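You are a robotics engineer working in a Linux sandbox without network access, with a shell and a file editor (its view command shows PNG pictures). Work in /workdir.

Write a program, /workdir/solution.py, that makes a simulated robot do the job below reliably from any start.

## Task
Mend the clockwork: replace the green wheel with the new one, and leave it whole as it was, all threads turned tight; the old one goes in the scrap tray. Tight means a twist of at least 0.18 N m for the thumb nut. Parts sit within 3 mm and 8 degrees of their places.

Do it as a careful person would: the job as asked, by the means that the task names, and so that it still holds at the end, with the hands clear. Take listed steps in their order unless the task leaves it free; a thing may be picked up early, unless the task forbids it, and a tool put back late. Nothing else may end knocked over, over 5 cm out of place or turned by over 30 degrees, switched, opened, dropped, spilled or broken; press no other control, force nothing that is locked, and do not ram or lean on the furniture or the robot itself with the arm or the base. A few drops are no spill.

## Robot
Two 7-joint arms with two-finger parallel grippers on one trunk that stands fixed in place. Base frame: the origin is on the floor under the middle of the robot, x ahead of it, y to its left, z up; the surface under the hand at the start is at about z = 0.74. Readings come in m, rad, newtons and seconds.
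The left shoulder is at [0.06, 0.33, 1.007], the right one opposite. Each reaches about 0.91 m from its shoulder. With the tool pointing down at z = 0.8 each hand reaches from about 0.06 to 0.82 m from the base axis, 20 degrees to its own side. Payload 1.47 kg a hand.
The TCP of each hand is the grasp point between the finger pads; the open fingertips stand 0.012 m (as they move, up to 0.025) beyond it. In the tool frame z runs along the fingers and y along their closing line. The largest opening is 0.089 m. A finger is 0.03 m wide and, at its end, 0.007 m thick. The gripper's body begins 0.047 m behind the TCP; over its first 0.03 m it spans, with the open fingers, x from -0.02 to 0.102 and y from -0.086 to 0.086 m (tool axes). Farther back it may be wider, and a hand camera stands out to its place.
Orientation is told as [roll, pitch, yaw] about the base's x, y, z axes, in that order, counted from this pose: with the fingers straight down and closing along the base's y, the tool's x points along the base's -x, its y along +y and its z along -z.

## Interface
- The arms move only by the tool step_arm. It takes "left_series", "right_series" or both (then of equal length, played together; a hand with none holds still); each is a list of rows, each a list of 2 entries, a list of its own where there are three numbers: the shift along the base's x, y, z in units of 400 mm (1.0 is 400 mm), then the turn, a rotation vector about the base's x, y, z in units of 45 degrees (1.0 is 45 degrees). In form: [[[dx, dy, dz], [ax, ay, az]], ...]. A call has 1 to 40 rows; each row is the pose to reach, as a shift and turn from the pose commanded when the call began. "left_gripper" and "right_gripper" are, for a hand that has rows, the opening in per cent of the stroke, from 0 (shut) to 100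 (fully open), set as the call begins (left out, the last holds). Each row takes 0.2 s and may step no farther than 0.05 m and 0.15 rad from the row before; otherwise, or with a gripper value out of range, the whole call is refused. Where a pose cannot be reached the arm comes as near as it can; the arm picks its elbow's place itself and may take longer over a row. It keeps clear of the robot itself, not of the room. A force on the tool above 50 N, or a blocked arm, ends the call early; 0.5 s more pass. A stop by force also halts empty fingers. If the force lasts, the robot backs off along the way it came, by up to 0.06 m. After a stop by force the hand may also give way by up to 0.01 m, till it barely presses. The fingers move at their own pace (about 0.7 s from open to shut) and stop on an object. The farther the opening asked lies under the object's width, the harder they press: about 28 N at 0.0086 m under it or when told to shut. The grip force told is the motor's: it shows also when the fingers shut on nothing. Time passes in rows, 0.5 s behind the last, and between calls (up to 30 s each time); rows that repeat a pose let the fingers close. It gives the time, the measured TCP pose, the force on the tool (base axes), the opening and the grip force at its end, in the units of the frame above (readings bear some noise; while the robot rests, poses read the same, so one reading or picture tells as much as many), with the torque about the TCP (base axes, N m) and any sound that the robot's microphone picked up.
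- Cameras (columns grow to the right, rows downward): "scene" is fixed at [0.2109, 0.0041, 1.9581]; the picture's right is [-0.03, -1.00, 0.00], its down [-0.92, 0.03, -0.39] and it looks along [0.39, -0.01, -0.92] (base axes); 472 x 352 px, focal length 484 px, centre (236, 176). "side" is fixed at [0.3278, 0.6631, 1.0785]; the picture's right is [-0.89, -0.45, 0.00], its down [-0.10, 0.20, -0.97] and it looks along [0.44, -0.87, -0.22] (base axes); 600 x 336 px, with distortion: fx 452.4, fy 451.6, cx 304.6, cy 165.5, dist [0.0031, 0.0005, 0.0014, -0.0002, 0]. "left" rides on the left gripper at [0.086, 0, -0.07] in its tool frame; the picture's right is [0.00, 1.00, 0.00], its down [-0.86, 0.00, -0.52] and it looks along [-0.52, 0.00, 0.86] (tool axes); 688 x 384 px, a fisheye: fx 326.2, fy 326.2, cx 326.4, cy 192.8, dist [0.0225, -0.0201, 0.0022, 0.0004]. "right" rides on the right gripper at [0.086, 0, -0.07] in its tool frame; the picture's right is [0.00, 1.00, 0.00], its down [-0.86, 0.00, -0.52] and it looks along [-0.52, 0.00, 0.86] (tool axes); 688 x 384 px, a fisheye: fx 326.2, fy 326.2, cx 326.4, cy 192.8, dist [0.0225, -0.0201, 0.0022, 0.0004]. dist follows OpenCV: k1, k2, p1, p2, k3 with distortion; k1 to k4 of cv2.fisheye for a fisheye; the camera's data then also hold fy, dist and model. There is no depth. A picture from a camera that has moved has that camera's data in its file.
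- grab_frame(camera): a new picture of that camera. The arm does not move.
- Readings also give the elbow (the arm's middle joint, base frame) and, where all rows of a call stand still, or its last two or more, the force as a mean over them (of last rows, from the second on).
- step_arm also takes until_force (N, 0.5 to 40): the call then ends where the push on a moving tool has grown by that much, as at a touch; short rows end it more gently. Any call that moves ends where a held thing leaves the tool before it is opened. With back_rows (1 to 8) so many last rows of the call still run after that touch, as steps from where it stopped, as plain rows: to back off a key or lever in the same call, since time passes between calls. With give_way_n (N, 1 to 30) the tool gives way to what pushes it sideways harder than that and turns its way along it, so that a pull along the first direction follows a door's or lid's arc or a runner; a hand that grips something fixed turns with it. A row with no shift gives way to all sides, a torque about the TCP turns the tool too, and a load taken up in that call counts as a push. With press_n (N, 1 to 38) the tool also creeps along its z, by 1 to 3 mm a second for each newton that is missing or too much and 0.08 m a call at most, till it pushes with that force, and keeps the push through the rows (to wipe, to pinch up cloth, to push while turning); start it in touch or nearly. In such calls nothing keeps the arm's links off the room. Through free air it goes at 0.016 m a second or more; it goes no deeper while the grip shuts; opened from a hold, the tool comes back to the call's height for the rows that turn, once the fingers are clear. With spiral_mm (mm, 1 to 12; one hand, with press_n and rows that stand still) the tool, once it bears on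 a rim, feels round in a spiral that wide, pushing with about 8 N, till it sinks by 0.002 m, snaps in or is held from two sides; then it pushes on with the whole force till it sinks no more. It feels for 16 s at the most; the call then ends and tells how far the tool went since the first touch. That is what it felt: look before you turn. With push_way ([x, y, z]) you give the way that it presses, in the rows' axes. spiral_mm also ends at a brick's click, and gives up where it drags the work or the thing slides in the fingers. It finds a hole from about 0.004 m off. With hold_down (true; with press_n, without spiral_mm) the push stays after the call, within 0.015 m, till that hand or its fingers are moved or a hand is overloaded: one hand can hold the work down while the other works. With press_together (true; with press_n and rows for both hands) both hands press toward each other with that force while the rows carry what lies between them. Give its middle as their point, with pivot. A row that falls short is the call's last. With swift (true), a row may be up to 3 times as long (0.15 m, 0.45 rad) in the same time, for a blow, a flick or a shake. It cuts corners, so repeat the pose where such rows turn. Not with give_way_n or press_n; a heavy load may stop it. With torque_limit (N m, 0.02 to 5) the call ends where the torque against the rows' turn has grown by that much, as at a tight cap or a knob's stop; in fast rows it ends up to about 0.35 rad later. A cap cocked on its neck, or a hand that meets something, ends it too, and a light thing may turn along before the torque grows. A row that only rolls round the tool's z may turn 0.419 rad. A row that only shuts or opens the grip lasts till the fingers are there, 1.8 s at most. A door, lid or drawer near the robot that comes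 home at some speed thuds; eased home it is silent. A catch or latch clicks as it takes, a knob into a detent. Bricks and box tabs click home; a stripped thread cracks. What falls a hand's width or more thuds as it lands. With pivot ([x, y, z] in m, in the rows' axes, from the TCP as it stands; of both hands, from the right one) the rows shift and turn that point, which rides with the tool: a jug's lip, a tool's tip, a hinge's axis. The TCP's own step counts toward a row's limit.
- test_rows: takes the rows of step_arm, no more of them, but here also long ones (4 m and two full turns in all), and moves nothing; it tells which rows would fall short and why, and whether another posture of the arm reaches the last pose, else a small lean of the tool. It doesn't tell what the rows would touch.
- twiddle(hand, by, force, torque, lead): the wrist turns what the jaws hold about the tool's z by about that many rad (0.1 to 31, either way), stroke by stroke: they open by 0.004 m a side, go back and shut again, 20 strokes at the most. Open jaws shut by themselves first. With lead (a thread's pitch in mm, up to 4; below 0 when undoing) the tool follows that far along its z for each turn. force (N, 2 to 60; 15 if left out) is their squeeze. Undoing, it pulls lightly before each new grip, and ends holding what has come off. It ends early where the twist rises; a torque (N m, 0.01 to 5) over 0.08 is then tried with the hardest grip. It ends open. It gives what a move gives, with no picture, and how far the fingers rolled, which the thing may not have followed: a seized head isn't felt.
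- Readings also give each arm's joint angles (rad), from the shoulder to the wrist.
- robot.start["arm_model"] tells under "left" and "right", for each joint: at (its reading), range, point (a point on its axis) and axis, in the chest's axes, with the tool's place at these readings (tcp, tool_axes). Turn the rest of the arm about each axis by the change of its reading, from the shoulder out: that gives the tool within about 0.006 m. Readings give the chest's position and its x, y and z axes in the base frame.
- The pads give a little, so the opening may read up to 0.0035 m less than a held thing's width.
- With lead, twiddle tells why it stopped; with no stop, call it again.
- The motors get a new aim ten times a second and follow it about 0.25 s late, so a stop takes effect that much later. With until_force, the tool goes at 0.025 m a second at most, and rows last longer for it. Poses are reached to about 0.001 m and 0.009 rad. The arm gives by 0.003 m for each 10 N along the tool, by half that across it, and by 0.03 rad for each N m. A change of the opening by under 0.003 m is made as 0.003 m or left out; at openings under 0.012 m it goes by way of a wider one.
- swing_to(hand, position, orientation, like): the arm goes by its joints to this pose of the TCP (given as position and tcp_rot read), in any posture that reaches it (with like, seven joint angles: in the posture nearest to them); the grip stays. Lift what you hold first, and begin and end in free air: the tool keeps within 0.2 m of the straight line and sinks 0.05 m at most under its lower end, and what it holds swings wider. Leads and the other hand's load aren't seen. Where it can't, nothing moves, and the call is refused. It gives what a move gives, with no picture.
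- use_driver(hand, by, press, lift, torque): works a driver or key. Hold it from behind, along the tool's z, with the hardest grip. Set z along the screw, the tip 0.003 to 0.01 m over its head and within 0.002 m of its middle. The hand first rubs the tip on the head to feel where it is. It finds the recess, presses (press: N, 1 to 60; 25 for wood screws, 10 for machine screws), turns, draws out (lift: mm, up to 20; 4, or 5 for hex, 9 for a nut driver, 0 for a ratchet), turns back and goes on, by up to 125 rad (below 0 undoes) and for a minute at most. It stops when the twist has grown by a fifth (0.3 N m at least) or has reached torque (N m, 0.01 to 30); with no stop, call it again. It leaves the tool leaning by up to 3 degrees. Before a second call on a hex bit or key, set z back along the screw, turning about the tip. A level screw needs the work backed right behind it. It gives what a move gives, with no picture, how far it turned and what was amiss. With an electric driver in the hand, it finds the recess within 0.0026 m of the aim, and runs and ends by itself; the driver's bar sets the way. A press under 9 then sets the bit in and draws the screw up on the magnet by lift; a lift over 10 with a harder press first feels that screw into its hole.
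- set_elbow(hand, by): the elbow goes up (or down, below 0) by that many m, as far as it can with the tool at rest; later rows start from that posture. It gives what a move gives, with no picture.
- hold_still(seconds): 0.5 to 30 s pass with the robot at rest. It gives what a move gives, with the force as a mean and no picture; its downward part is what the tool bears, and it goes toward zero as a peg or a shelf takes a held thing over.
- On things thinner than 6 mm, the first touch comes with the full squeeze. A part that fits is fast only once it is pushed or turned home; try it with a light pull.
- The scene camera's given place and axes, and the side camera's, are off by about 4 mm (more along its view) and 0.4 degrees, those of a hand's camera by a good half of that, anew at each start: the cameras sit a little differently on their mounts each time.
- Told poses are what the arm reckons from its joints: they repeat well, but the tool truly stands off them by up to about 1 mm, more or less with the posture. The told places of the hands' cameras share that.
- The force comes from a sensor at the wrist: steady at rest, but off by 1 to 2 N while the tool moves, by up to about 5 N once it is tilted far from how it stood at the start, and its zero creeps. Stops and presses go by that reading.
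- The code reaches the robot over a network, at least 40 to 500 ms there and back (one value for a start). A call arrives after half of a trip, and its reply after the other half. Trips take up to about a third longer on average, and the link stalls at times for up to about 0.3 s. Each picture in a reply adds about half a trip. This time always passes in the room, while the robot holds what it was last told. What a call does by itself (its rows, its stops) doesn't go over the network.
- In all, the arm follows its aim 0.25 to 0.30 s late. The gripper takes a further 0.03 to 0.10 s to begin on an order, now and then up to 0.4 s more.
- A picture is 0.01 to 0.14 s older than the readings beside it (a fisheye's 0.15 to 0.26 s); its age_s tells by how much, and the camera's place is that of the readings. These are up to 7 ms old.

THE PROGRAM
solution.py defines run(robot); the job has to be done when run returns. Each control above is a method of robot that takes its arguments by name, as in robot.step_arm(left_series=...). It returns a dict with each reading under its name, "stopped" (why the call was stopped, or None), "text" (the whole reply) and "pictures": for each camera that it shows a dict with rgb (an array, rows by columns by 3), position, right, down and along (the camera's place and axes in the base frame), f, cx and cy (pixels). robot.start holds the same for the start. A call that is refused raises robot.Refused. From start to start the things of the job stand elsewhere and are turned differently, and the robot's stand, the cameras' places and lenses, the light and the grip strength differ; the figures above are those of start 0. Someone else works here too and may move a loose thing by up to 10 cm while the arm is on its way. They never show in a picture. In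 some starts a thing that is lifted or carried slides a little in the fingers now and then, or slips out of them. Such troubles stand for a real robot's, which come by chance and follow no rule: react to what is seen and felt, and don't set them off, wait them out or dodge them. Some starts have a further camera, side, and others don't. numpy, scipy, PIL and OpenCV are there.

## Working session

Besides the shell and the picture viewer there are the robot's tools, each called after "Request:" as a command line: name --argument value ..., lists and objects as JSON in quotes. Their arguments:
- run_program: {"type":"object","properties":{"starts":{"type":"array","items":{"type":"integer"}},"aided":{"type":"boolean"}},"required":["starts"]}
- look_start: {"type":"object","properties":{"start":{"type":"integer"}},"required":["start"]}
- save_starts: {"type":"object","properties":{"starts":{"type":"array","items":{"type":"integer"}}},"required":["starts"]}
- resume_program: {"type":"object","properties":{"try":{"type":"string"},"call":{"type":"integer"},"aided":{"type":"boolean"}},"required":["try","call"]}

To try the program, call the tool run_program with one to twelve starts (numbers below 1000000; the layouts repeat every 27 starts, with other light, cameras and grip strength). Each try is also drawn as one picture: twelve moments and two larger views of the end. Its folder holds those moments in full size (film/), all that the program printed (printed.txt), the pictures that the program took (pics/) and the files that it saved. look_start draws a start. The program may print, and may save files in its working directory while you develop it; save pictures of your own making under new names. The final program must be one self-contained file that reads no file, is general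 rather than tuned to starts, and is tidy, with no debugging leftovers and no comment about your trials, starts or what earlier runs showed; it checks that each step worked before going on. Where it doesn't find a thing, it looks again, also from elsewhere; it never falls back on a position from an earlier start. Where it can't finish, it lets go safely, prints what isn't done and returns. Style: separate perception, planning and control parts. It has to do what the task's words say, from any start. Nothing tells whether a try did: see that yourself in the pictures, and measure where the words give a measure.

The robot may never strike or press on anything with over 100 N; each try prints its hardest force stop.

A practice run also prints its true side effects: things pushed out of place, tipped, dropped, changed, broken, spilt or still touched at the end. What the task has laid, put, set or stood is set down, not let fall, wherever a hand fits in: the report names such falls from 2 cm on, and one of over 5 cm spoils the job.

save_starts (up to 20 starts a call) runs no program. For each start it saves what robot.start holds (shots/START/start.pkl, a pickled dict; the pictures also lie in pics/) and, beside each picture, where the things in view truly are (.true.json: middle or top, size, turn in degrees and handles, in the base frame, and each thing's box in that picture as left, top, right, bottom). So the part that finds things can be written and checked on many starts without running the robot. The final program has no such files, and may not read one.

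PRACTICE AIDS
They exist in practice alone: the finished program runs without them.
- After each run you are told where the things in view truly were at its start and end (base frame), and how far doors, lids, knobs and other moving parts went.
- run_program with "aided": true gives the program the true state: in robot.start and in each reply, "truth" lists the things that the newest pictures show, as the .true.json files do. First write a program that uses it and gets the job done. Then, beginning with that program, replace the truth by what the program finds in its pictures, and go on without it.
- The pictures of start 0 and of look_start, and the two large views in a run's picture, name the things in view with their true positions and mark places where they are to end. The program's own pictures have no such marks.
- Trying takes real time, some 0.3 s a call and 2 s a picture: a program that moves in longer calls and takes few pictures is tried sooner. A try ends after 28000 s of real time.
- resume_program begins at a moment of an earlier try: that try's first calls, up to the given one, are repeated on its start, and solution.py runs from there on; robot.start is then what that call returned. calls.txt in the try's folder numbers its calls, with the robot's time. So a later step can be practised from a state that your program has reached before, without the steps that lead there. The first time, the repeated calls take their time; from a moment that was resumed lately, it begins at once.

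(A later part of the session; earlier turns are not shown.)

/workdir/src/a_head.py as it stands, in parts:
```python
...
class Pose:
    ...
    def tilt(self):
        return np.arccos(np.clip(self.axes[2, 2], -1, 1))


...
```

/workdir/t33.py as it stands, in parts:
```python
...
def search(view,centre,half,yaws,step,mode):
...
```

View /workdir/runs/026_start1006/film.png

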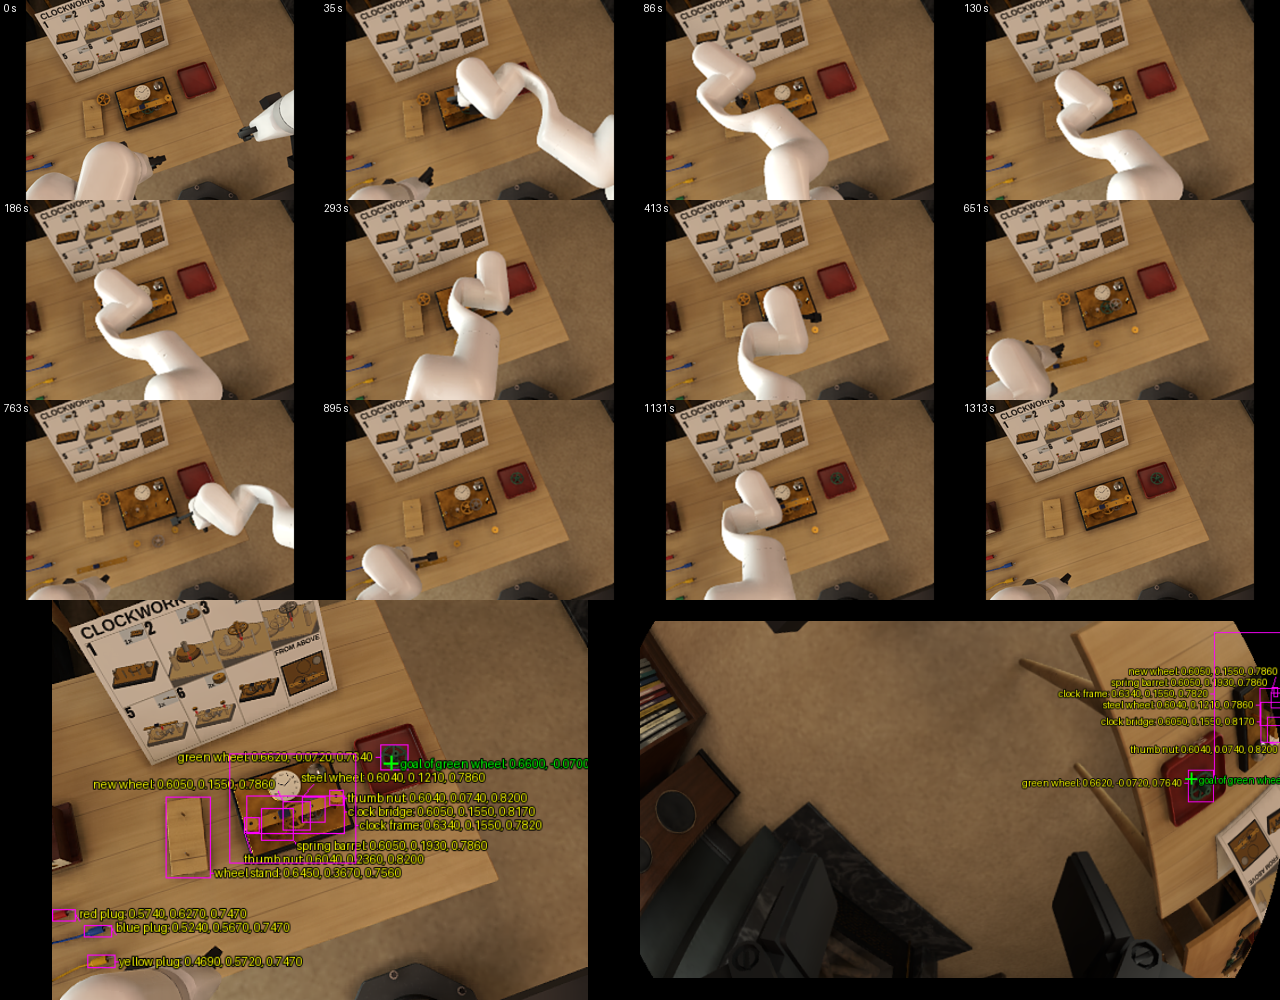

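```bash
cd /workdir && cat src/c_see.py
```

```text
# ======================================================================== perception

SURE = 0.1  # by how much a score has to pass a shape's telling one for a search to end at once
WIDE_SPANS = (20, 16, 12, 8, 8, 5, 3, 2, 2)


class View:
    """One picture with its camera; a hand's picture also knows where the fingers are and how the table's wood looks."""

    def __init__(self, picture, hand=None, opening=None, wood=None):
        self.rgb = picture["rgb"].astype(np.float32)
        self.level = float(np.median(self.rgb[::8, ::8, 1]))
        u, _, vt = np.linalg.svd(np.array([picture["right"], picture["down"], picture["along"]], float).T)
        self.camera = Pose(picture["position"], u @ vt)
        self.focal = np.array([picture["f"], picture.get("fy", picture["f"])])
        self.centre = np.array([picture["cx"], picture["cy"]]) - 0.5
        self.fisheye = picture.get("model") == "fisheye"
        self.dist = np.array(picture.get("dist", np.zeros(5)), float)
        self.hand, self.opening, self.wood = hand, opening, wood

    def mounted(self, error):
        """The same picture, with the camera corrected for how it sits on its mount."""
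        view = copy.copy(self)
        view.camera = self.camera.nudged(error)
        return view

    def project(self, points):
        q = self.camera.inward(points)
        r = np.hypot(q[..., 0], q[..., 1]) + 1e-12
        k = self.dist
        if self.fisheye:
            angle = np.arctan2(r, q[..., 2])
            s = angle ** 2
            scale = angle * (1 + s * (k[0] + s * (k[1] + s * (k[2] + s * k[3])))) / r
        else:
            depth = np.maximum(q[..., 2], 1e-3)
            s = (r / depth) ** 2
            scale = (1 + s * (k[0] + s * k[1])) / depth
        return q[..., :2] * scale[..., None] * self.focal + self.centre

    def shows(self, points):
        """Which points lie inside the picture and are not hidden by the fingers."""
        pixels = self.project(points)
        seen = np.all((pixels > 3) & (pixels < np.array(self.rgb.shape[1::-1]) - 4), axis=-1)
        if self.hand is None:
            return seen
        seen &= np.linalg.norm(pixels - self.centre, axis=-1) < 1.02 * self.focal[0]
        eye, points = self.hand.inward(self.camera.at), self.hand.inward(points)
        tip, inner = -finger_length(self.opening), self.opening / 2
        for x, y0, y1, z in ((0.0162, -0.0007, 0.0085, -0.0012), (0.0162, 0.001, 0.0165, 0.010), (0.0175, 0.001, 0.08, 0.034)):
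            for low, high in ((inner + y0, inner + y1), (-inner - y1, -inner - y0)):
                seen &= ~behind_box(eye, points, (-x, low, tip + z), (x, high, tip + z + 0.055))
        return seen

    def colours(self, points):
        pixels = self.project(np.atleast_2d(points)).astype(np.float32)
        grid = pixels.reshape(len(pixels), -1, 2)
        rgb = cv2.remap(self.rgb, grid[..., 0], grid[..., 1], cv2.INTER_LINEAR, borderMode=cv2.BORDER_REPLICATE)
        return rgb.reshape(*pixels.shape[:-1], 3)


class TopView:
    """A view redrawn as a map of one level plane; rows run along x and columns along y."""

    def __init__(self, view, centre, half, z, step):
        ticks = np.arange(-round(half / step), round(half / step) + 1) * step
        self.points = np.stack(np.meshgrid(centre[0] + ticks, centre[1] + ticks, [z], indexing="ij"), -1)[:, :, 0]
        self.step = step
        self.rgb = view.colours(self.points)
        self.seen = view.shows(self.points)
        self.level = view.level


@dataclass
class Fit:
    pose: Pose
    support: float
    mount: np.ndarray


def trace_edges(view, edges, pose, span):
    """For each edge point: the nearest like edge across it in the picture, the way across, and its weight."""
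    points = pose.outward(edges.at)
    pixels = view.project(points)
    along = unit(view.project(points + 1e-4 * edges.along @ pose.axes.T) - pixels)
    across = np.c_[-along[:, 1], along[:, 0]]
    outward = view.project(points + 1e-4 * edges.out @ pose.axes.T) - pixels
    across *= np.where((outward * across).sum(1) < 0, -1, 1)[:, None]
    steps = np.arange(-span - 3, span + 3.01, 0.5)
    profile = 0
    for beside in (-1.2, 0, 1.2):
        grid = ((pixels + beside * along)[:, None] + steps[:, None] * across[:, None]).astype(np.float32)
        profile = profile + cv2.remap(view.rgb, grid[..., 0], grid[..., 1], cv2.INTER_LINEAR, borderMode=cv2.BORDER_REPLICATE) / 3
    slope = 2 * gaussian_filter1d(profile, 1.6, axis=1, order=1)
    change = np.where(edges.tone.any(1)[:, None], (slope * edges.tone[:, None]).sum(2), np.linalg.norm(slope, axis=2) / 1.4)
    inner, where = change[:, 1:-1], steps[1:-1]
    is_peak = (inner >= change[:, :-2]) & (inner > change[:, 2:]) & (np.abs(where) <= span)
    merit = is_peak * np.maximum(inner, 0) * np.exp(-0.5 * (where / (0.7 * span)) ** 2)
    rows, best = np.arange(len(merit)), merit.argmax(1) + 1
    before, top, after = (change[rows, best + k] for k in (-1, 0, 1))
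    found = merit.max(1) > 0
    offset = found * (steps[best] + 0.25 * (before - after) / np.minimum(before - 2 * top + after, -1e-6))
    weight = found * top ** 2 / (top ** 2 + (0.025 * view.level) ** 2)
    return pixels + offset[:, None] * across, across, weight


def fit_edges(views, model, guess, spread, spans):
    """Moves a thing's edges onto those in the views.

    spread is the doubt about the guess along and about its axes; six more values also free the camera's mount.
    spans are the search widths in pixels, round by round.
    """
    spread = np.maximum(spread, 1e-6)
    state = np.zeros(len(spread))

    def placed(state):
        return guess.nudged(state), [view.mounted(state[6:]) if len(state) > 6 else view for view in views]

    def misfit(state, traces):
        pose, cameras = placed(state)
        return np.concatenate([((cameras[k].project(pose.outward(at)) - pixels) * across).sum(1)
                               for k, at, pixels, across, _ in traces])

    for span in spans:
        pose, cameras = placed(state)
        traces = []
        for k, view in enumerate(cameras):
            edges = model(pose.inward(view.camera.at))
            edges = edges[view.shows(pose.outward(edges.at))]
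            if len(edges.at):
                traces.append((k, edges.at, *trace_edges(view, edges, pose, span)))
        if not traces:
            return Fit(guess, 0.0, state[6:])
        weight = np.concatenate([trace[-1] for trace in traces])
        error = misfit(state, traces)
        slope = np.array([(misfit(state + 1e-5 * d, traces) - error) / 1e-5 for d in np.eye(len(state))]).T
        change = np.zeros(len(state))
        for scale in max(0.5, span / 5) * np.array([3, 3, 1, 1, 1, 1, 1, 1]):
            w = weight / (1 + ((error + slope @ change) / scale) ** 2)
            normal = slope.T @ (slope * w[:, None]) + np.diag(spread ** -2)
            change = -np.linalg.solve(normal, slope.T @ (w * error) + state / spread ** 2)
        state = state + change
    support = float((weight * (np.abs(error + slope @ change) < 1.0)).mean())
    return Fit(placed(state)[0], support, state[6:])


def relief(rgb, step):
    """A map of colours without its slow changes of brightness, so that glare and shade count for little."""
    light = np.log(rgb.astype(np.float32) + 20)
    return light - cv2.GaussianBlur(light, (0, 0), 0.04 / step)


def find_clock(view):
    """Rough pose of the clock in front of the robot, by matching a sketch of its black base, brass plate and white dial."""
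    step, cells = 0.004, 38
    top = TopView(view, (0.65, 0), 0.5, TABLE + Clock.plate_top, step)
    if not top.seen.any():
        return None
    image = relief(np.where(top.seen[..., None], top.rgb, np.median(top.rgb[top.seen], axis=0)), step)
    grid = np.stack(np.meshgrid(*[np.arange(-cells, cells + 1) * step] * 2, [0], indexing="ij"), -1)[:, :, 0]
    middle = np.array([(Clock.base[0] + Clock.base[1]) / 2, 0, 0])
    best_score, best_pose = 0.35, None
    for yaw in np.radians(np.arange(-180, 180, 6)):
        local = Pose.level((0, 0, 0), yaw).inward(grid) + middle
        x, y = local[..., 0], np.abs(local[..., 1])
        sketch = np.full(grid.shape, (170, 125, 80), np.float32)
        for (front, back, side), colour in ((Clock.base, (25, 20, 18)), (Clock.plate, (170, 115, 35))):
            sketch[(x > front) & (x < back) & (y < side)] = colour
        sketch[gap(local, Clock.dial) < Clock.dial_radius] = (215, 190, 160)
        score = cv2.matchTemplate(image, relief(cv2.GaussianBlur(sketch, (0, 0), 0.8), step), cv2.TM_CCOEFF_NORMED)
        row, column = np.unravel_index(score.argmax(), score.shape)
        if score[row, column] > best_score:
            place = [*top.points[row + cells, column + cells, :2], TABLE]
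            best_score, best_pose = score[row, column], Pose.level(place, yaw) @ Pose(-middle)
    return best_pose


def calibrate(views, rough, doubt):
    """The clock's pose and the camera's mounting error, from views of the whole clock at several turns of the hand."""
    spread = np.r_[doubt, doubt, 0.0002, 0.001, 0.001, 7 * doubt, [0.003] * 3, [0.006] * 3]
    return fit_edges(views, Clock.whole_edges, rough, spread, WIDE_SPANS)


def refit_clock(views, rough, doubt):
    """The pose of the clock, whole or not, from views of a camera that is already calibrated."""
    return fit_edges(views, Clock.edges, rough, (doubt, doubt, 0.0002, 0.001, 0.001, 7 * doubt), WIDE_SPANS)


def fit_clock(view, guess):
    return fit_edges([view], Clock.edges, guess, (0.001, 0.001, 0.0005, 0.001, 0.001, 0.002), (5, 3, 2, 2))


def find_leaflet(view, clock):
    """The pose of the leaflet, by the line at which the table's wood gives way to its pale paper."""
    tried = lattice(np.arange(0.12, 0.3, 0.004), np.arange(-0.14, 0.141, 0.02), np.radians(np.arange(-20, 21, 2)))
    feet = [clock @ Pose.level((x, y, 0), yaw) for x, y, yaw in tried]
    probes = lattice((-0.012, -0.004, 0.004, 0.012), np.linspace(-0.2, 0.2, 21), [0])
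    rgb = view.colours(np.array([foot.outward(probes) for foot in feet])) + 20
    paler = np.log(rgb[..., 2] ** 2 / rgb[..., 0]) @ np.sign(probes[:, 0])
    return feet[paler.argmax()] @ Pose(axes=turn((0, Leaflet.lean, 0)))


def wood_colour(views, centre):
    tops = [TopView(view, centre, 0.22, TABLE, 0.006) for view in views]
    return np.median(np.vstack([top.rgb[top.seen] / top.level for top in tops]), axis=0)


def find_tray(view, centre, half):
    """The pose of the red tray, if the view shows all of it."""
    top = TopView(view, centre, half + Tray.side, TABLE + Tray.rim / 2, 0.003)
    red, green, blue = np.moveaxis(cv2.GaussianBlur(top.rgb, (0, 0), 0.8) + 2, -1, 0)
    mask = (top.seen & (red > 1.8 * green) & (blue > 0.65 * green)).astype(np.uint8)
    mask = cv2.morphologyEx(mask, cv2.MORPH_OPEN, np.ones((3, 3), np.uint8))
    outlines = cv2.findContours(mask, cv2.RETR_EXTERNAL, cv2.CHAIN_APPROX_SIMPLE)[0]
    for outline in sorted(outlines, key=cv2.contourArea, reverse=True):
        (column, row), sides, angle = cv2.minAreaRect(outline)
        filled = cv2.contourArea(outline) / max(sides[0] * sides[1], 1)
        if filled > 0.6 and all(-0.02 < side * top.step - Tray.side < 0.03 for side in sides):
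            place = top.points[0, 0, :2] + np.array([row, column]) * top.step
            return Pose.level([*place, TABLE], -np.radians(angle))
    return None


def fit_standing(view, shape, guess):
    """The pose of an upright part that stands within a few millimetres of the guess."""
    return fit_edges([view], shape.edges, guess, (0.002, 0.002, 0.0002, 0, 0, 0 if shape.round else 0.03), (7, 4, 2, 1.5))


def fit_lying(views, shape, guess):
    """The pose of a part in any attitude."""
    spread = (0.002, 0.002, 0.002, 0.1, 0.1, 0 if shape.round else 0.1)
    return fit_edges(views, shape.solid.edges, guess, spread, (4, 3, 2, 1.5) if shape.round else (12, 8, 5, 3, 2))


def fit_held(view, shape, guess):
    """The pose of a part in its usual grip, in which it may have slid or tipped."""
    return fit_edges([view], shape.edges, guess, (0.003, 0.0005, 0.002, 0.005, 0.012, 0.01), (8, 5, 3, 2, 1.5))


def rise_on_pin(view, shape, seat):
    """How far above its seat a part stands on its pin or studs; None where it does not show there."""
    fits = [fit_edges([view], shape.edges, seat.shifted(rise * UP), (0.0004, 0.0004, 0.002, 0, 0, 0.004), (4, 3, 2, 1.5))
            for rise in np.arange(0, min(shape.travel, 0.026), 0.002)]
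    best = max(fits, key=lambda fit: fit.support)
    return best.pose.at[2] - seat.at[2] if best.support > 0.4 else None


def green_in(view, tray):
    """Whether the green wheel shows inside the tray."""
    top = TopView(view, tray.at, Tray.side / 2 - 0.01, TABLE + 0.024, 0.002)
    return (top.seen & (top.rgb[..., 1] > 1.05 * top.rgb[..., 0])).sum() * top.step ** 2 > 0.0003


class Clutter:
    """How far from bare the table looks round a place: anything that stands on it shows by its edges."""

    def __init__(self, view, centre):
        top = TopView(view, centre, 0.34, TABLE, 0.002)
        seen = top.seen.astype(np.float32)[..., None]
        smooth = cv2.GaussianBlur(top.rgb * seen, (0, 0), 2) / np.maximum(cv2.GaussianBlur(seen, (0, 0), 2), 1e-3)[..., None]
        slope = np.linalg.norm(np.gradient(np.log(smooth + 0.1 * view.level), axis=(0, 1)), axis=(0, 3))
        self.top, self.map = top, np.where(top.seen, slope, 0.3).astype(np.float32)

    def forbid(self, place):
        self.map[gap(self.top.points, place) < 0.02] = 1.0

    def within(self, radius):
        """A function that gives the worst clutter within the radius of each place."""
        size = 2 * round(radius / self.top.step) + 1
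        worst = cv2.dilate(self.map, cv2.getStructuringElement(cv2.MORPH_ELLIPSE, (size, size)))

        def at(places):
            cells = np.round((places - self.top.points[0, 0])[..., :2] / self.top.step).astype(int)
            return worst[tuple(np.clip(cells, 0, len(worst) - 1).T)]
        return at
```

```bash
cd /workdir && cat src/b_shapes.py; ls dev; ls runs/026_start1010/pics | head -40 | tr '\n' ' '
```

```text
# ======================================================================== the things' shapes

BRIGHTER = np.array([0.45, 0.4, 0.15])
BLUER = np.array([0.0, 0.15, 0.85])
ANY_CHANGE = np.zeros(3)
BRASS, GREEN, STEEL, BLUE = range(4)


class Edges:
    """Points on a thing's edges: place, direction, outward normal, and the change of colour outward."""

    def __init__(self, at, along, out, tone):
        self.at = np.asarray(at, float)
        self.along, self.out, self.tone = (np.broadcast_to(v, self.at.shape).astype(float) for v in (along, out, tone))

    def fields(self):
        return self.at, self.along, self.out, self.tone

    def __getitem__(self, which):
        return Edges(*(values[which] for values in self.fields()))

    def __add__(self, other):
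        return join([self, other])

    def facing(self, eye, slope):
        """Those whose wall below leans away from the eye by no more than that slope."""
        to_eye = eye - self.at
        return self[(to_eye * self.out).sum(1) > slope * np.abs(to_eye[:, 2])]

    def past(self, eye, low, high):
        return self[~behind_box(eye, self.at, low, high)]


def join(edges):
    return Edges(*(np.vstack(values) for values in zip(*(part.fields() for part in edges))))


def ring(centre, radius, count, tone=ANY_CHANGE):
    angle = (np.arange(count) + 0.5) * 2 * np.pi / count
    out = np.c_[np.cos(angle), np.sin(angle), 0 * angle]
    return Edges(np.array(centre) + radius * out, np.cross(UP, out), out, tone)


def line(a, b, count, out, tone=ANY_CHANGE):
    return Edges(np.linspace(a, b, count), unit(np.subtract(b, a)), out, tone)


def signed_distance(*beyond):
    """The distance from a solid, given how far points stand out beyond each pair of its faces."""
    return np.sqrt(sum(np.maximum(d, 0) ** 2 for d in beyond)) + np.minimum(reduce(np.maximum, beyond), 0)


@dataclass(frozen=True)
class Drum:
    """An upright cylinder, or with a bore a tube."""
    radius: float
    bottom: float
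    top: float
    material: int = BRASS
    bore: float = -1.0
    x: float = 0.0
    y: float = 0.0

    def distance(self, points):
        r, z = np.hypot(points[..., 0] - self.x, points[..., 1] - self.y), points[..., 2]
        return signed_distance(np.maximum(r - self.radius, self.bore - r), np.maximum(z - self.top, self.bottom - z))

    def creases(self):
        return join([ring((self.x, self.y, z), r, round(12 + 1200 * r))
                     for r in (self.radius, self.bore) if r > 0 for z in (self.bottom, self.top)])

    def flanks(self, eye):
        """The two lines at which the wall turns away from the eye."""
        ray = eye - (self.x, self.y, self.top)
        aside = np.hypot(*ray[:2])
        count = int(500 * (self.top - self.bottom) * aside / np.linalg.norm(ray))
        if count < 3:
            return []
        angles = np.arctan2(ray[1], ray[0]) + np.array([1, -1]) * np.arccos(min(self.radius / aside, 1))
        out = np.repeat(np.c_[np.cos(angles), np.sin(angles), [0, 0]], count, 0)
        z = np.tile(np.linspace(self.top - 0.001, self.bottom + 0.001, count), 2)
        return [Edges(self.radius * out + z[:, None] * UP + (self.x, self.y, 0), UP, out, ANY_CHANGE)]

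    def core(self):
        r = (self.radius + max(self.bore, 0)) / 2
        levels = np.linspace(self.top, self.bottom, 2 + round((self.top - self.bottom) / 0.005))[1:-1]
        return np.vstack([ring((self.x, self.y, z), r, round(1400 * r)).at for z in levels])


@dataclass(frozen=True)
class Slab:
    """A box along the axes."""
    low: tuple
    high: tuple
    material: int = BRASS

    def distance(self, points):
        return signed_distance(*np.moveaxis(np.maximum(points - self.high, self.low - points), -1, 0))

    def creases(self):
        middle, half = np.add(self.high, self.low) / 2, np.subtract(self.high, self.low) / 2
        return join([line(middle + half * (side - way), middle + half * (side + way), 3 + round(500 * half @ way), side)
                     for way in np.eye(3) for side in lattice(*[(0,) if k else (-1, 1) for k in way])])

    def flanks(self, eye):
        return []

    def core(self):
        return lattice(*[np.linspace(a, b, 2 + max(round((b - a) / 0.008), 1))[1:-1] for a, b in zip(self.low, self.high)])


class Solid:
    """A thing made of drums and slabs."""

    def __init__(self, *pieces):
        self.pieces = pieces

    def distance(self, points):
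        return np.min([piece.distance(points) for piece in self.pieces], axis=0)

    @cached_property
    def creases(self):
        creases = join([piece.creases() for piece in self.pieces])
        return creases[sum(piece.distance(creases.at) < 1e-4 for piece in self.pieces) == 1]

    @cached_property
    def core(self):
        """Points inside the thing, and the material at each."""
        cores = [piece.core() for piece in self.pieces]
        return np.vstack(cores), np.repeat([piece.material for piece in self.pieces], [len(core) for core in cores])

    def edges(self, eye):
        """The edges that the thing itself does not hide from the eye."""
        edges = join([self.creases] + [flank for piece in self.pieces for flank in piece.flanks(eye)])
        steps = np.r_[0.0008, 0.002, np.arange(0.004, 0.04, 0.003)][:, None]
        return edges[self.distance(edges.at[:, None] + steps * unit(eye - edges.at)[:, None]).min(1) > -0.0002]


class Scene:
    """The table and the solids that are known to stand on it, each with its pose."""

    def __init__(self, things):
        self.things = things

    def room(self, points):
        """The distance from the things alone."""
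        return np.min([solid.distance(pose.inward(points)) for solid, pose in self.things], axis=0)

    def distance(self, points):
        return np.minimum(self.room(points), points[..., 2] - TABLE)

    def hides(self, eye, points):
        steps = np.arange(0.004, 0.1, 0.003)[:, None]
        return self.distance(points[:, None] + steps * unit(eye - points)[:, None]).min(1) < 0


class Clock:
    """Origin on the table under the middle pin; the bridge runs along y, the dial lies toward +x."""
    base = (-0.052, 0.112, 0.105)
    plate = (-0.0449, 0.1045, 0.098)
    plate_top = 0.026
    dial, dial_radius = (0.0685, 0.0, 0.032), 0.0312
    steel_pin, middle_pin, barrel_pin, stud = -0.034, 0.0, 0.038, 0.081
    bridge_top, pin_top, stud_top, nut_top = 0.073, 0.072, 0.084, 0.088
    solid = Solid(Slab((-0.052, -0.105, 0), (0.112, 0.105, 0.023)), Slab((-0.0449, -0.098, 0.023), (0.1045, 0.098, 0.026)),
                  Drum(0.033, 0.026, 0.032, x=0.0685),
                  Drum(0.019, 0.026, 0.038, x=0.064, y=-0.065), Drum(0.01, 0.038, 0.047, x=0.064, y=-0.065),
                  Drum(0.032, 0.028, 0.032, y=0.038), Drum(0.027, 0.032, 0.039, y=0.038),
                  Drum(0.005, 0.039, 0.064, y=0.038), Drum(0.0065, 0.064, 0.067, y=0.038),
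                  *[Drum(0.002, 0.026, 0.072, y=y) for y in (-0.034, 0.0, 0.038)],
                  *[Drum(0.0025, 0.068, 0.084, y=y) for y in (-0.081, 0.081)],
                  *[Drum(0.006, 0.026, 0.068, y=y) for y in (-0.081, 0.081)])

    @classmethod
    def edges(cls, eye):
        (front, back, side), z = cls.plate, cls.plate_top
        rim = join([line((front, -0.09, z), (front, 0.09, z), 40, (-1, 0, 0), -BRIGHTER),
                    line((back, -0.09, z), (back, 0.09, z), 40, (1, 0, 0), -BRIGHTER),
                    line((-0.04, side, z), (0.1, side, z), 30, (0, 1, 0), -BRIGHTER),
                    line((-0.04, -side, z), (0.1, -side, z), 30, (0, -1, 0), -BRIGHTER)])
        rim = rim.facing(eye, -0.35).past(eye, (0.028, -0.085, 0.03), (0.1, 0.032, 0.06))
        edges = rim + ring(cls.dial, cls.dial_radius, 70, -BLUER)
        edges = edges.past(eye, (-0.014, -0.097, 0.06), (0.014, 0.097, 0.09))
        edges = edges.past(eye, (-0.027, -0.06, 0.03), (0.027, 0.07, 0.055))
        for y in (cls.stud, -cls.stud):
            edges = edges.past(eye, (-0.008, y - 0.008, 0.03), (0.008, y + 0.008, 0.07))
        return edges

    @classmethod
    def whole_edges(cls, eye):
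        """With the pivot holes of the bridge and the bores of the nuts."""
        holes = [ring((0, y, cls.bridge_top), 0.0029, 12, BRIGHTER) for y in (cls.steel_pin, cls.middle_pin, cls.barrel_pin)]
        holes += [ring((0, y, cls.nut_top), 0.003, 12, BRIGHTER) for y in (cls.stud, -cls.stud)]
        return cls.edges(eye) + join(holes).past(eye, (-0.008, 0.008, 0.073), (0.008, 0.03, 0.087))


class Tray:
    """Origin on the table under its middle."""
    side, rim, floor = 0.13, 0.022, 0.004
    solid = Solid(Slab((-0.065, -0.065, 0), (0.065, 0.065, 0.004)),
                  *[Slab((x - 0.003, -0.065, 0), (x + 0.003, 0.065, 0.022)) for x in (-0.064, 0.064)],
                  *[Slab((-0.065, y - 0.003, 0), (0.065, y + 0.003, 0.022)) for y in (-0.064, 0.064)])


class Leaflet:
    """The board that leans back behind the clock. Origin in the middle of its foot; x runs into it."""
    lean = 0.46
    solid = Solid(Slab((0, -0.22, 0), (0.2, 0.22, 0.3)))


def pinches_round(width, *levels):
    return [((0, 0, z), way, width) for z in levels for way in ring(UP, 1, 36).out]


def pinches_along(way, width, *middles):
    return [(middle, sign * np.array(way), width) for middle in middles for sign in (1, -1)]


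class Shape:
    """What is known of a kind of part. Its origin is in the middle of its top.

    width, grip_depth: its usual grip from above. travel: how far it slides down its pin.
    pinches: all ways to grip it, each as the middle between the pads, the closing line and the width.
    tipping: the tilts past which it falls into its next way of lying. telling: the least score of a true sighting.
    """
    round, outline, tries = True, np.zeros((1, 3)), 40
    attitudes = [leaning(axis) for axis in directions(220)]


class Wheel(Shape):
    """A hub, a spoked disc that far below the hub's top, and a pinion."""
    height, width, bore, rim = 0.041, 0.014, 0.0026, 0.0048
    travel, tipping, telling = Clock.pin_top - Clock.plate_top, (0.31, 1.55, 2.8), 0.34

    def __init__(self, radius, disc, grip_depth, material):
        self.radius, self.disc, self.grip_depth, self.material = radius, disc, grip_depth, material
        self.middle = np.array([0, 0, -disc - 0.002])
        self.solid = Solid(Drum(self.width / 2, -disc, 0, material, self.bore),
                           Drum(radius - 0.0002, -disc - 0.004, -disc, material, radius - self.rim),
                           Drum(0.0069, -self.height, -disc - 0.004, STEEL, self.bore))
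        self.pinches = (pinches_round(self.width, -0.004) + pinches_round(2 * radius - 0.001, self.middle[2])
                        + pinches_round(0.0138, 0.005 - self.height))

    def edges(self, eye):
        hub, window = self.width / 2, self.radius - self.rim
        upper = ring((0, 0, -self.disc), window, 90).past(eye, (-hub, -hub, -self.disc), (hub, hub, 0))
        return upper + ring((0, 0, 0), hub, 30) + ring((0, 0, 0), self.bore, 30, BRIGHTER)


class Nut(Shape):
    """A knurled head over a short collar."""
    radius, height, width, bore, grip_depth, material = 0.013, 0.015, 0.0255, 0.003, 0.0118, BRASS
    pitch, thread, travel = 0.001, 0.006, Clock.stud_top - Clock.bridge_top
    middle, tipping, telling = np.array([0, 0, -0.0055]), (1.15, 2.05), 0.44
    solid = Solid(Drum(0.0126, -0.011, 0, BRASS, bore), Drum(0.007, -height, -0.011, BRASS, bore))
    pinches = pinches_round(width, -0.003, -0.008) + pinches_along(UP, height, (0, 0, -height / 2))

    @classmethod
    def edges(cls, eye):
        return ring((0, 0, 0), 0.0126, 50) + ring((0, 0, 0), cls.bore, 30, BRIGHTER)


class Bridge(Shape):
    """A long strip under a blue block, by which it is held; x runs toward the nearer end."""
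    radius, height, width, grip_depth, travel, material = 0.012, 0.018, 0.015, 0.011, 0.016, BLUE
    block, plate, ends, half_width = 0.019, -0.013, (-0.113, 0.075), 0.01
    round, outline, tries = False, np.linspace((ends[0], 0, 0), (ends[1], 0, 0), 11), 24
    middle, tipping, telling = np.array([0, 0, -0.0065]), (1.1, 2.6), 0.45
    attitudes = turns_in_degrees((0, 103, 180, -103), range(-24, 25, 8), range(0, 360, 6))
    solid = Solid(Slab((-0.011, -width / 2, plate), (0.011, width / 2, 0), BLUE),
                  Slab((ends[0], -half_width, -height), (ends[1], half_width, plate)))
    pinches = (pinches_along((0, 1, 0), width, (0, 0, -0.005)) + pinches_along((1, 0, 0), 0.022, (0, 0, -0.004))
               + pinches_along((0, 1, 0), 2 * half_width, *lattice((-0.045, -0.018, 0.015), [0], [-0.0155]))
               + pinches_along(UP, height + plate, *lattice((-0.05, -0.03, 0.03), [0], [-0.0155])))

    @classmethod
    def edges(cls, eye):
        (far, near), w, z = cls.ends, cls.half_width, cls.plate
        edges = [line((far + 0.004, side * w, z), (near - 0.004, side * w, z), 45, (0, side, 0)) for side in (1, -1)]
        edges += [line((x, -0.008, z), (x, 0.008, z), 10, (np.sign(x), 0, 0)) for x in cls.ends]
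        edges += [ring((y - cls.block, 0, z), 0.0029, 16)
                  for y in (-Clock.stud, Clock.steel_pin, Clock.middle_pin, Clock.barrel_pin, Clock.stud)]
        return join(edges).past(eye, (-0.011, -0.008, z), (0.011, 0.008, 0))


class OverturnedBridge(Bridge):
    """The bridge on its back, where the strip hides the block."""
    material, middle, tries = BRASS, np.array([0, 0, -0.0155]), 40
    attitudes = turns_in_degrees([180], (-9, 0, 9), range(0, 360, 4))


BRASS_WHEEL = Wheel(radius=0.026, disc=0.017, grip_depth=0.012, material=BRASS)
GREEN_WHEEL = Wheel(radius=0.026, disc=0.017, grip_depth=0.012, material=GREEN)
STEEL_WHEEL = Wheel(radius=0.023, disc=0.011, grip_depth=0.0088, material=STEEL)
STAND_TOP = 0.012


bare.py
base.py
cases.py
drops.py
e1.py
e2.py
e3.py
e4.py
e5.py
e6.py
e7.py
e8.py
e9.py
load.py
log.py
margins.py
mounts.pkl
only_clock.py
p0.py
p1.py
runv.py
slips.py
solid.py
unused.py
000_left.json 000_left.png 000_right.json 000_right.png 000_scene.json 000_scene.png 000_side.json 000_side.png 003_scene.json 003_scene.png 005_left.json 005_left.png 009_left.json 009_left.png 012_left.json 012_left.png 016_left.json 016_left.png 022_right.json 022_right.png 025_right.json 025_right.png 029_right.json 029_right.png 032_right.json 032_right.png 037_right.json 037_right.png 038_scene.json 038_scene.png 040_right.json 040_right.png 044_left.json 044_left.png 048_left.json 048_left.png 051_left.json 051_left.png 055_left.json 055_left.png 
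```

```bash
cd /workdir && cat dev/runv.py dev/base.py | head -80; grep -h " held " runs/02[016]_*/printed.txt | awk '{print}' | python3 -c "
import sys,re,numpy as np
rows=[]
for l in sys.stdin:
    m=re.search(r'd \[(.*?)\] \[(.*?)\] tilt(\d+) q([\d.]+) \[(.*?)\] T\[(.*?)\]',l)
    if not m: continue
    d=np.array(m[1].split(),float); q=float(m[4]); p=np.array(m[5].split(),float); t=np.array(m[6].split(','),float)*1e3
    if abs(d).max()>1.5 or q<0.6 or abs(p-t).max()>2.2: print(l.strip()[:190])
"
```

```text
exec(open('/workdir/dev/load.py').read())
import os,re
from PIL import Image
def run_views(run):
    """the hand views of a run, by picture counter"""
    D=pickle.load(open('/workdir/runs/%s/views.pkl'%run,'rb'))
    files=sorted((f for f in glob.glob('/workdir/runs/%s/pics/*.png'%run) if not os.path.basename(f).startswith('000_')),key=lambda f:int(os.path.basename(f).split('_')[0]))
    out={}
    for d in D:
        d['file']=files[d['n']-1]; out[d['n']]=d
    return out
def view_of(d,mounted=True):
    pic=json.load(open(d['file'][:-4]+'.json')); pic['rgb']=np.array(Image.open(d['file']).convert('RGB'))
    v=View(pic,Pose(d['at'],d['axes']),d['opening']); v.truth=d['truth']; v.side=d['side']
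    return v.mounted(d['mount']) if mounted else v
def drop_cases(prefix='016'):
    out=[]
    for f in sorted(glob.glob('/workdir/runs/%s_start*/notes.pkl'%prefix)):
        run=f.split('/')[-2]; V=run_views(run)
        for name,n0,place in pickle.load(open(f,'rb')):
            ds=[V[n] for n in range(n0,n0+4)]
            tn={'left thumb nut':'thumb nut','right thumb nut':'thumb nut','bridge':'clock bridge'}.get(name,name)
            ts=[t for d in ds for t in d['truth'] if t['name']==tn]
            if tn=='thumb nut' and name.startswith('left'): ts=[t for t in ts if t['centre'][2]<0.815 or abs(t['centre'][1]-place[1])<0.04]
            t=min(ts,key=lambda t:gap(t['centre'],place),default=None)
            out.append(dict(run=run,name=name,ds=ds,place=place,t=t,clock=Pose(*ds[0]['clock'])))
    return out
def crop(v,point,half=45,scale=3):
    c=v.project(np.array(point,float)); M=np.array([[scale,0,scale*(half-c[0])],[0,scale,scale*(half-c[1])]],float)
    return cv2.warpAffine(v.rgb[...,::-1].astype(np.uint8),M,(int(2*half*scale),)*2,flags=cv2.INTER_CUBIC)
import numpy as np, cv2, pickle, json, time
from scipy.spatial.transform import Rotation as Rot
R0=np.diag([-1.,1,-1])
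def rot(roll=0,pitch=0,yaw=0): return Rot.from_euler('xyz',[roll,pitch,yaw]).as_matrix()@R0
class St: last=None
class Arm:
    def __init__(s,robot,side):
        s.r=robot; s.side=side; St.last=St.last or robot.start; s.sg=1 if side=='left' else -1; s.sync()
    def sync(s):
        s.p=s.pos(); s.R=s.ori()
    def pos(s): return np.array(St.last[s.side+'_position'])
    def ori(s): return rot(*St.last[s.side+'_tcp_rot'])
    def g(s,k): return St.last.get(s.side+'_'+k)
    def j7(s): return s.g('joint angles')[6]
    def show(s,tag=''):
        l=St.last
        ex={a:b for a,b in l.items() if not a.startswith(('left','right','chest')) and a not in('text','truth','pictures','t','arm_model') and b is not None}
        print(tag,s.side[0],'t',l['t'],'p',s.g('position'),'rot',s.g('tcp_rot'),'F',s.g('mean force') or s.g('wrist_force'),'M',s.g('moment'),'op',s.g('opening'),'gf',s.g('gripper_force'),'j7',s.j7(),ex)
    def rows(s,d,rv,n,grip=None,hold=0,**kw):
        d=np.array(d,float);rv=np.array(rv,float)
        rows=[[list(d*k/n/0.4),list(rv*k/n/(np.pi/4))] for k in range(1,n+1)]
        rows+= [rows[-1]]*hold
        a={s.side+'_series':rows}
        if grip is not None: a[s.side+'_gripper']=grip
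        St.last=s.r.step_arm(**a,**kw)
        s.p=s.p+d;s.R=Rot.from_rotvec(rv).as_matrix()@s.R
        if St.last['stopped'] or 'press_n' in kw: s.sync()
        return St.last
    def move(s,p=None,R=None,grip=None,step=0.045,rstep=0.14,hold=0,**kw):
        p=s.p if p is None else np.array(p,float); R=s.R if R is None else R
        d=p-s.p; rv=Rot.from_matrix(R@s.R.T).as_rotvec()
        n=max(1,int(np.ceil(max(np.linalg.norm(d)/step,np.linalg.norm(rv)/rstep))))
        return s.rows(d,rv,n,grip,hold,**kw)
    def servo(s,p,R):
        for i in range(3):
            e=np.array(p)-s.pos(); rv=Rot.from_matrix(R@s.ori().T).as_rotvec()
            if np.linalg.norm(e)<0.00025 and np.linalg.norm(rv)<0.004: break
            s.rows(e,rv,1)
    def roll(s,a,dz=0,rs=0.41,**kw):
        return s.rows([0,0,dz],[0,0,a],int(np.ceil(abs(a)/rs)),**kw)
    def roll_to(s,j,**kw): return s.roll((j-s.j7())*s.sg,**kw)
    def grip(s,g,n=1): return s.rows([0,0,0],[0,0,0],n,grip=g)
    def pic(s,name,cam=None):
        cam=cam or s.side
        r=s.r.grab_frame(camera=cam); p=r['pictures'][cam]
        pickle.dump(dict(pic=p,pos=s.pos(),R=s.ori(),opening=s.g('opening'),truth=r.get('truth'),side=s.side),open(name+'.pkl','wb'))
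        cv2.imwrite(name+'.png',p['rgb'][...,::-1]); s.truth=r.get('truth'); return p
    def tr(s,*names):
        for t in s.truth or []:
            if t['name'] in names: print('   T',t['name'],t['centre'],t['yaw'],t['tilt'],t['foot_top_z'])Traceback (most recent call last):
  File "<string>", line 7, in <module>
    d=np.array(m[1].split(),float); q=float(m[4]); p=np.array(m[5].split(),float); t=np.array(m[6].split(','),float)*1e3
ValueError: could not convert string to float: '-12.25]'
```

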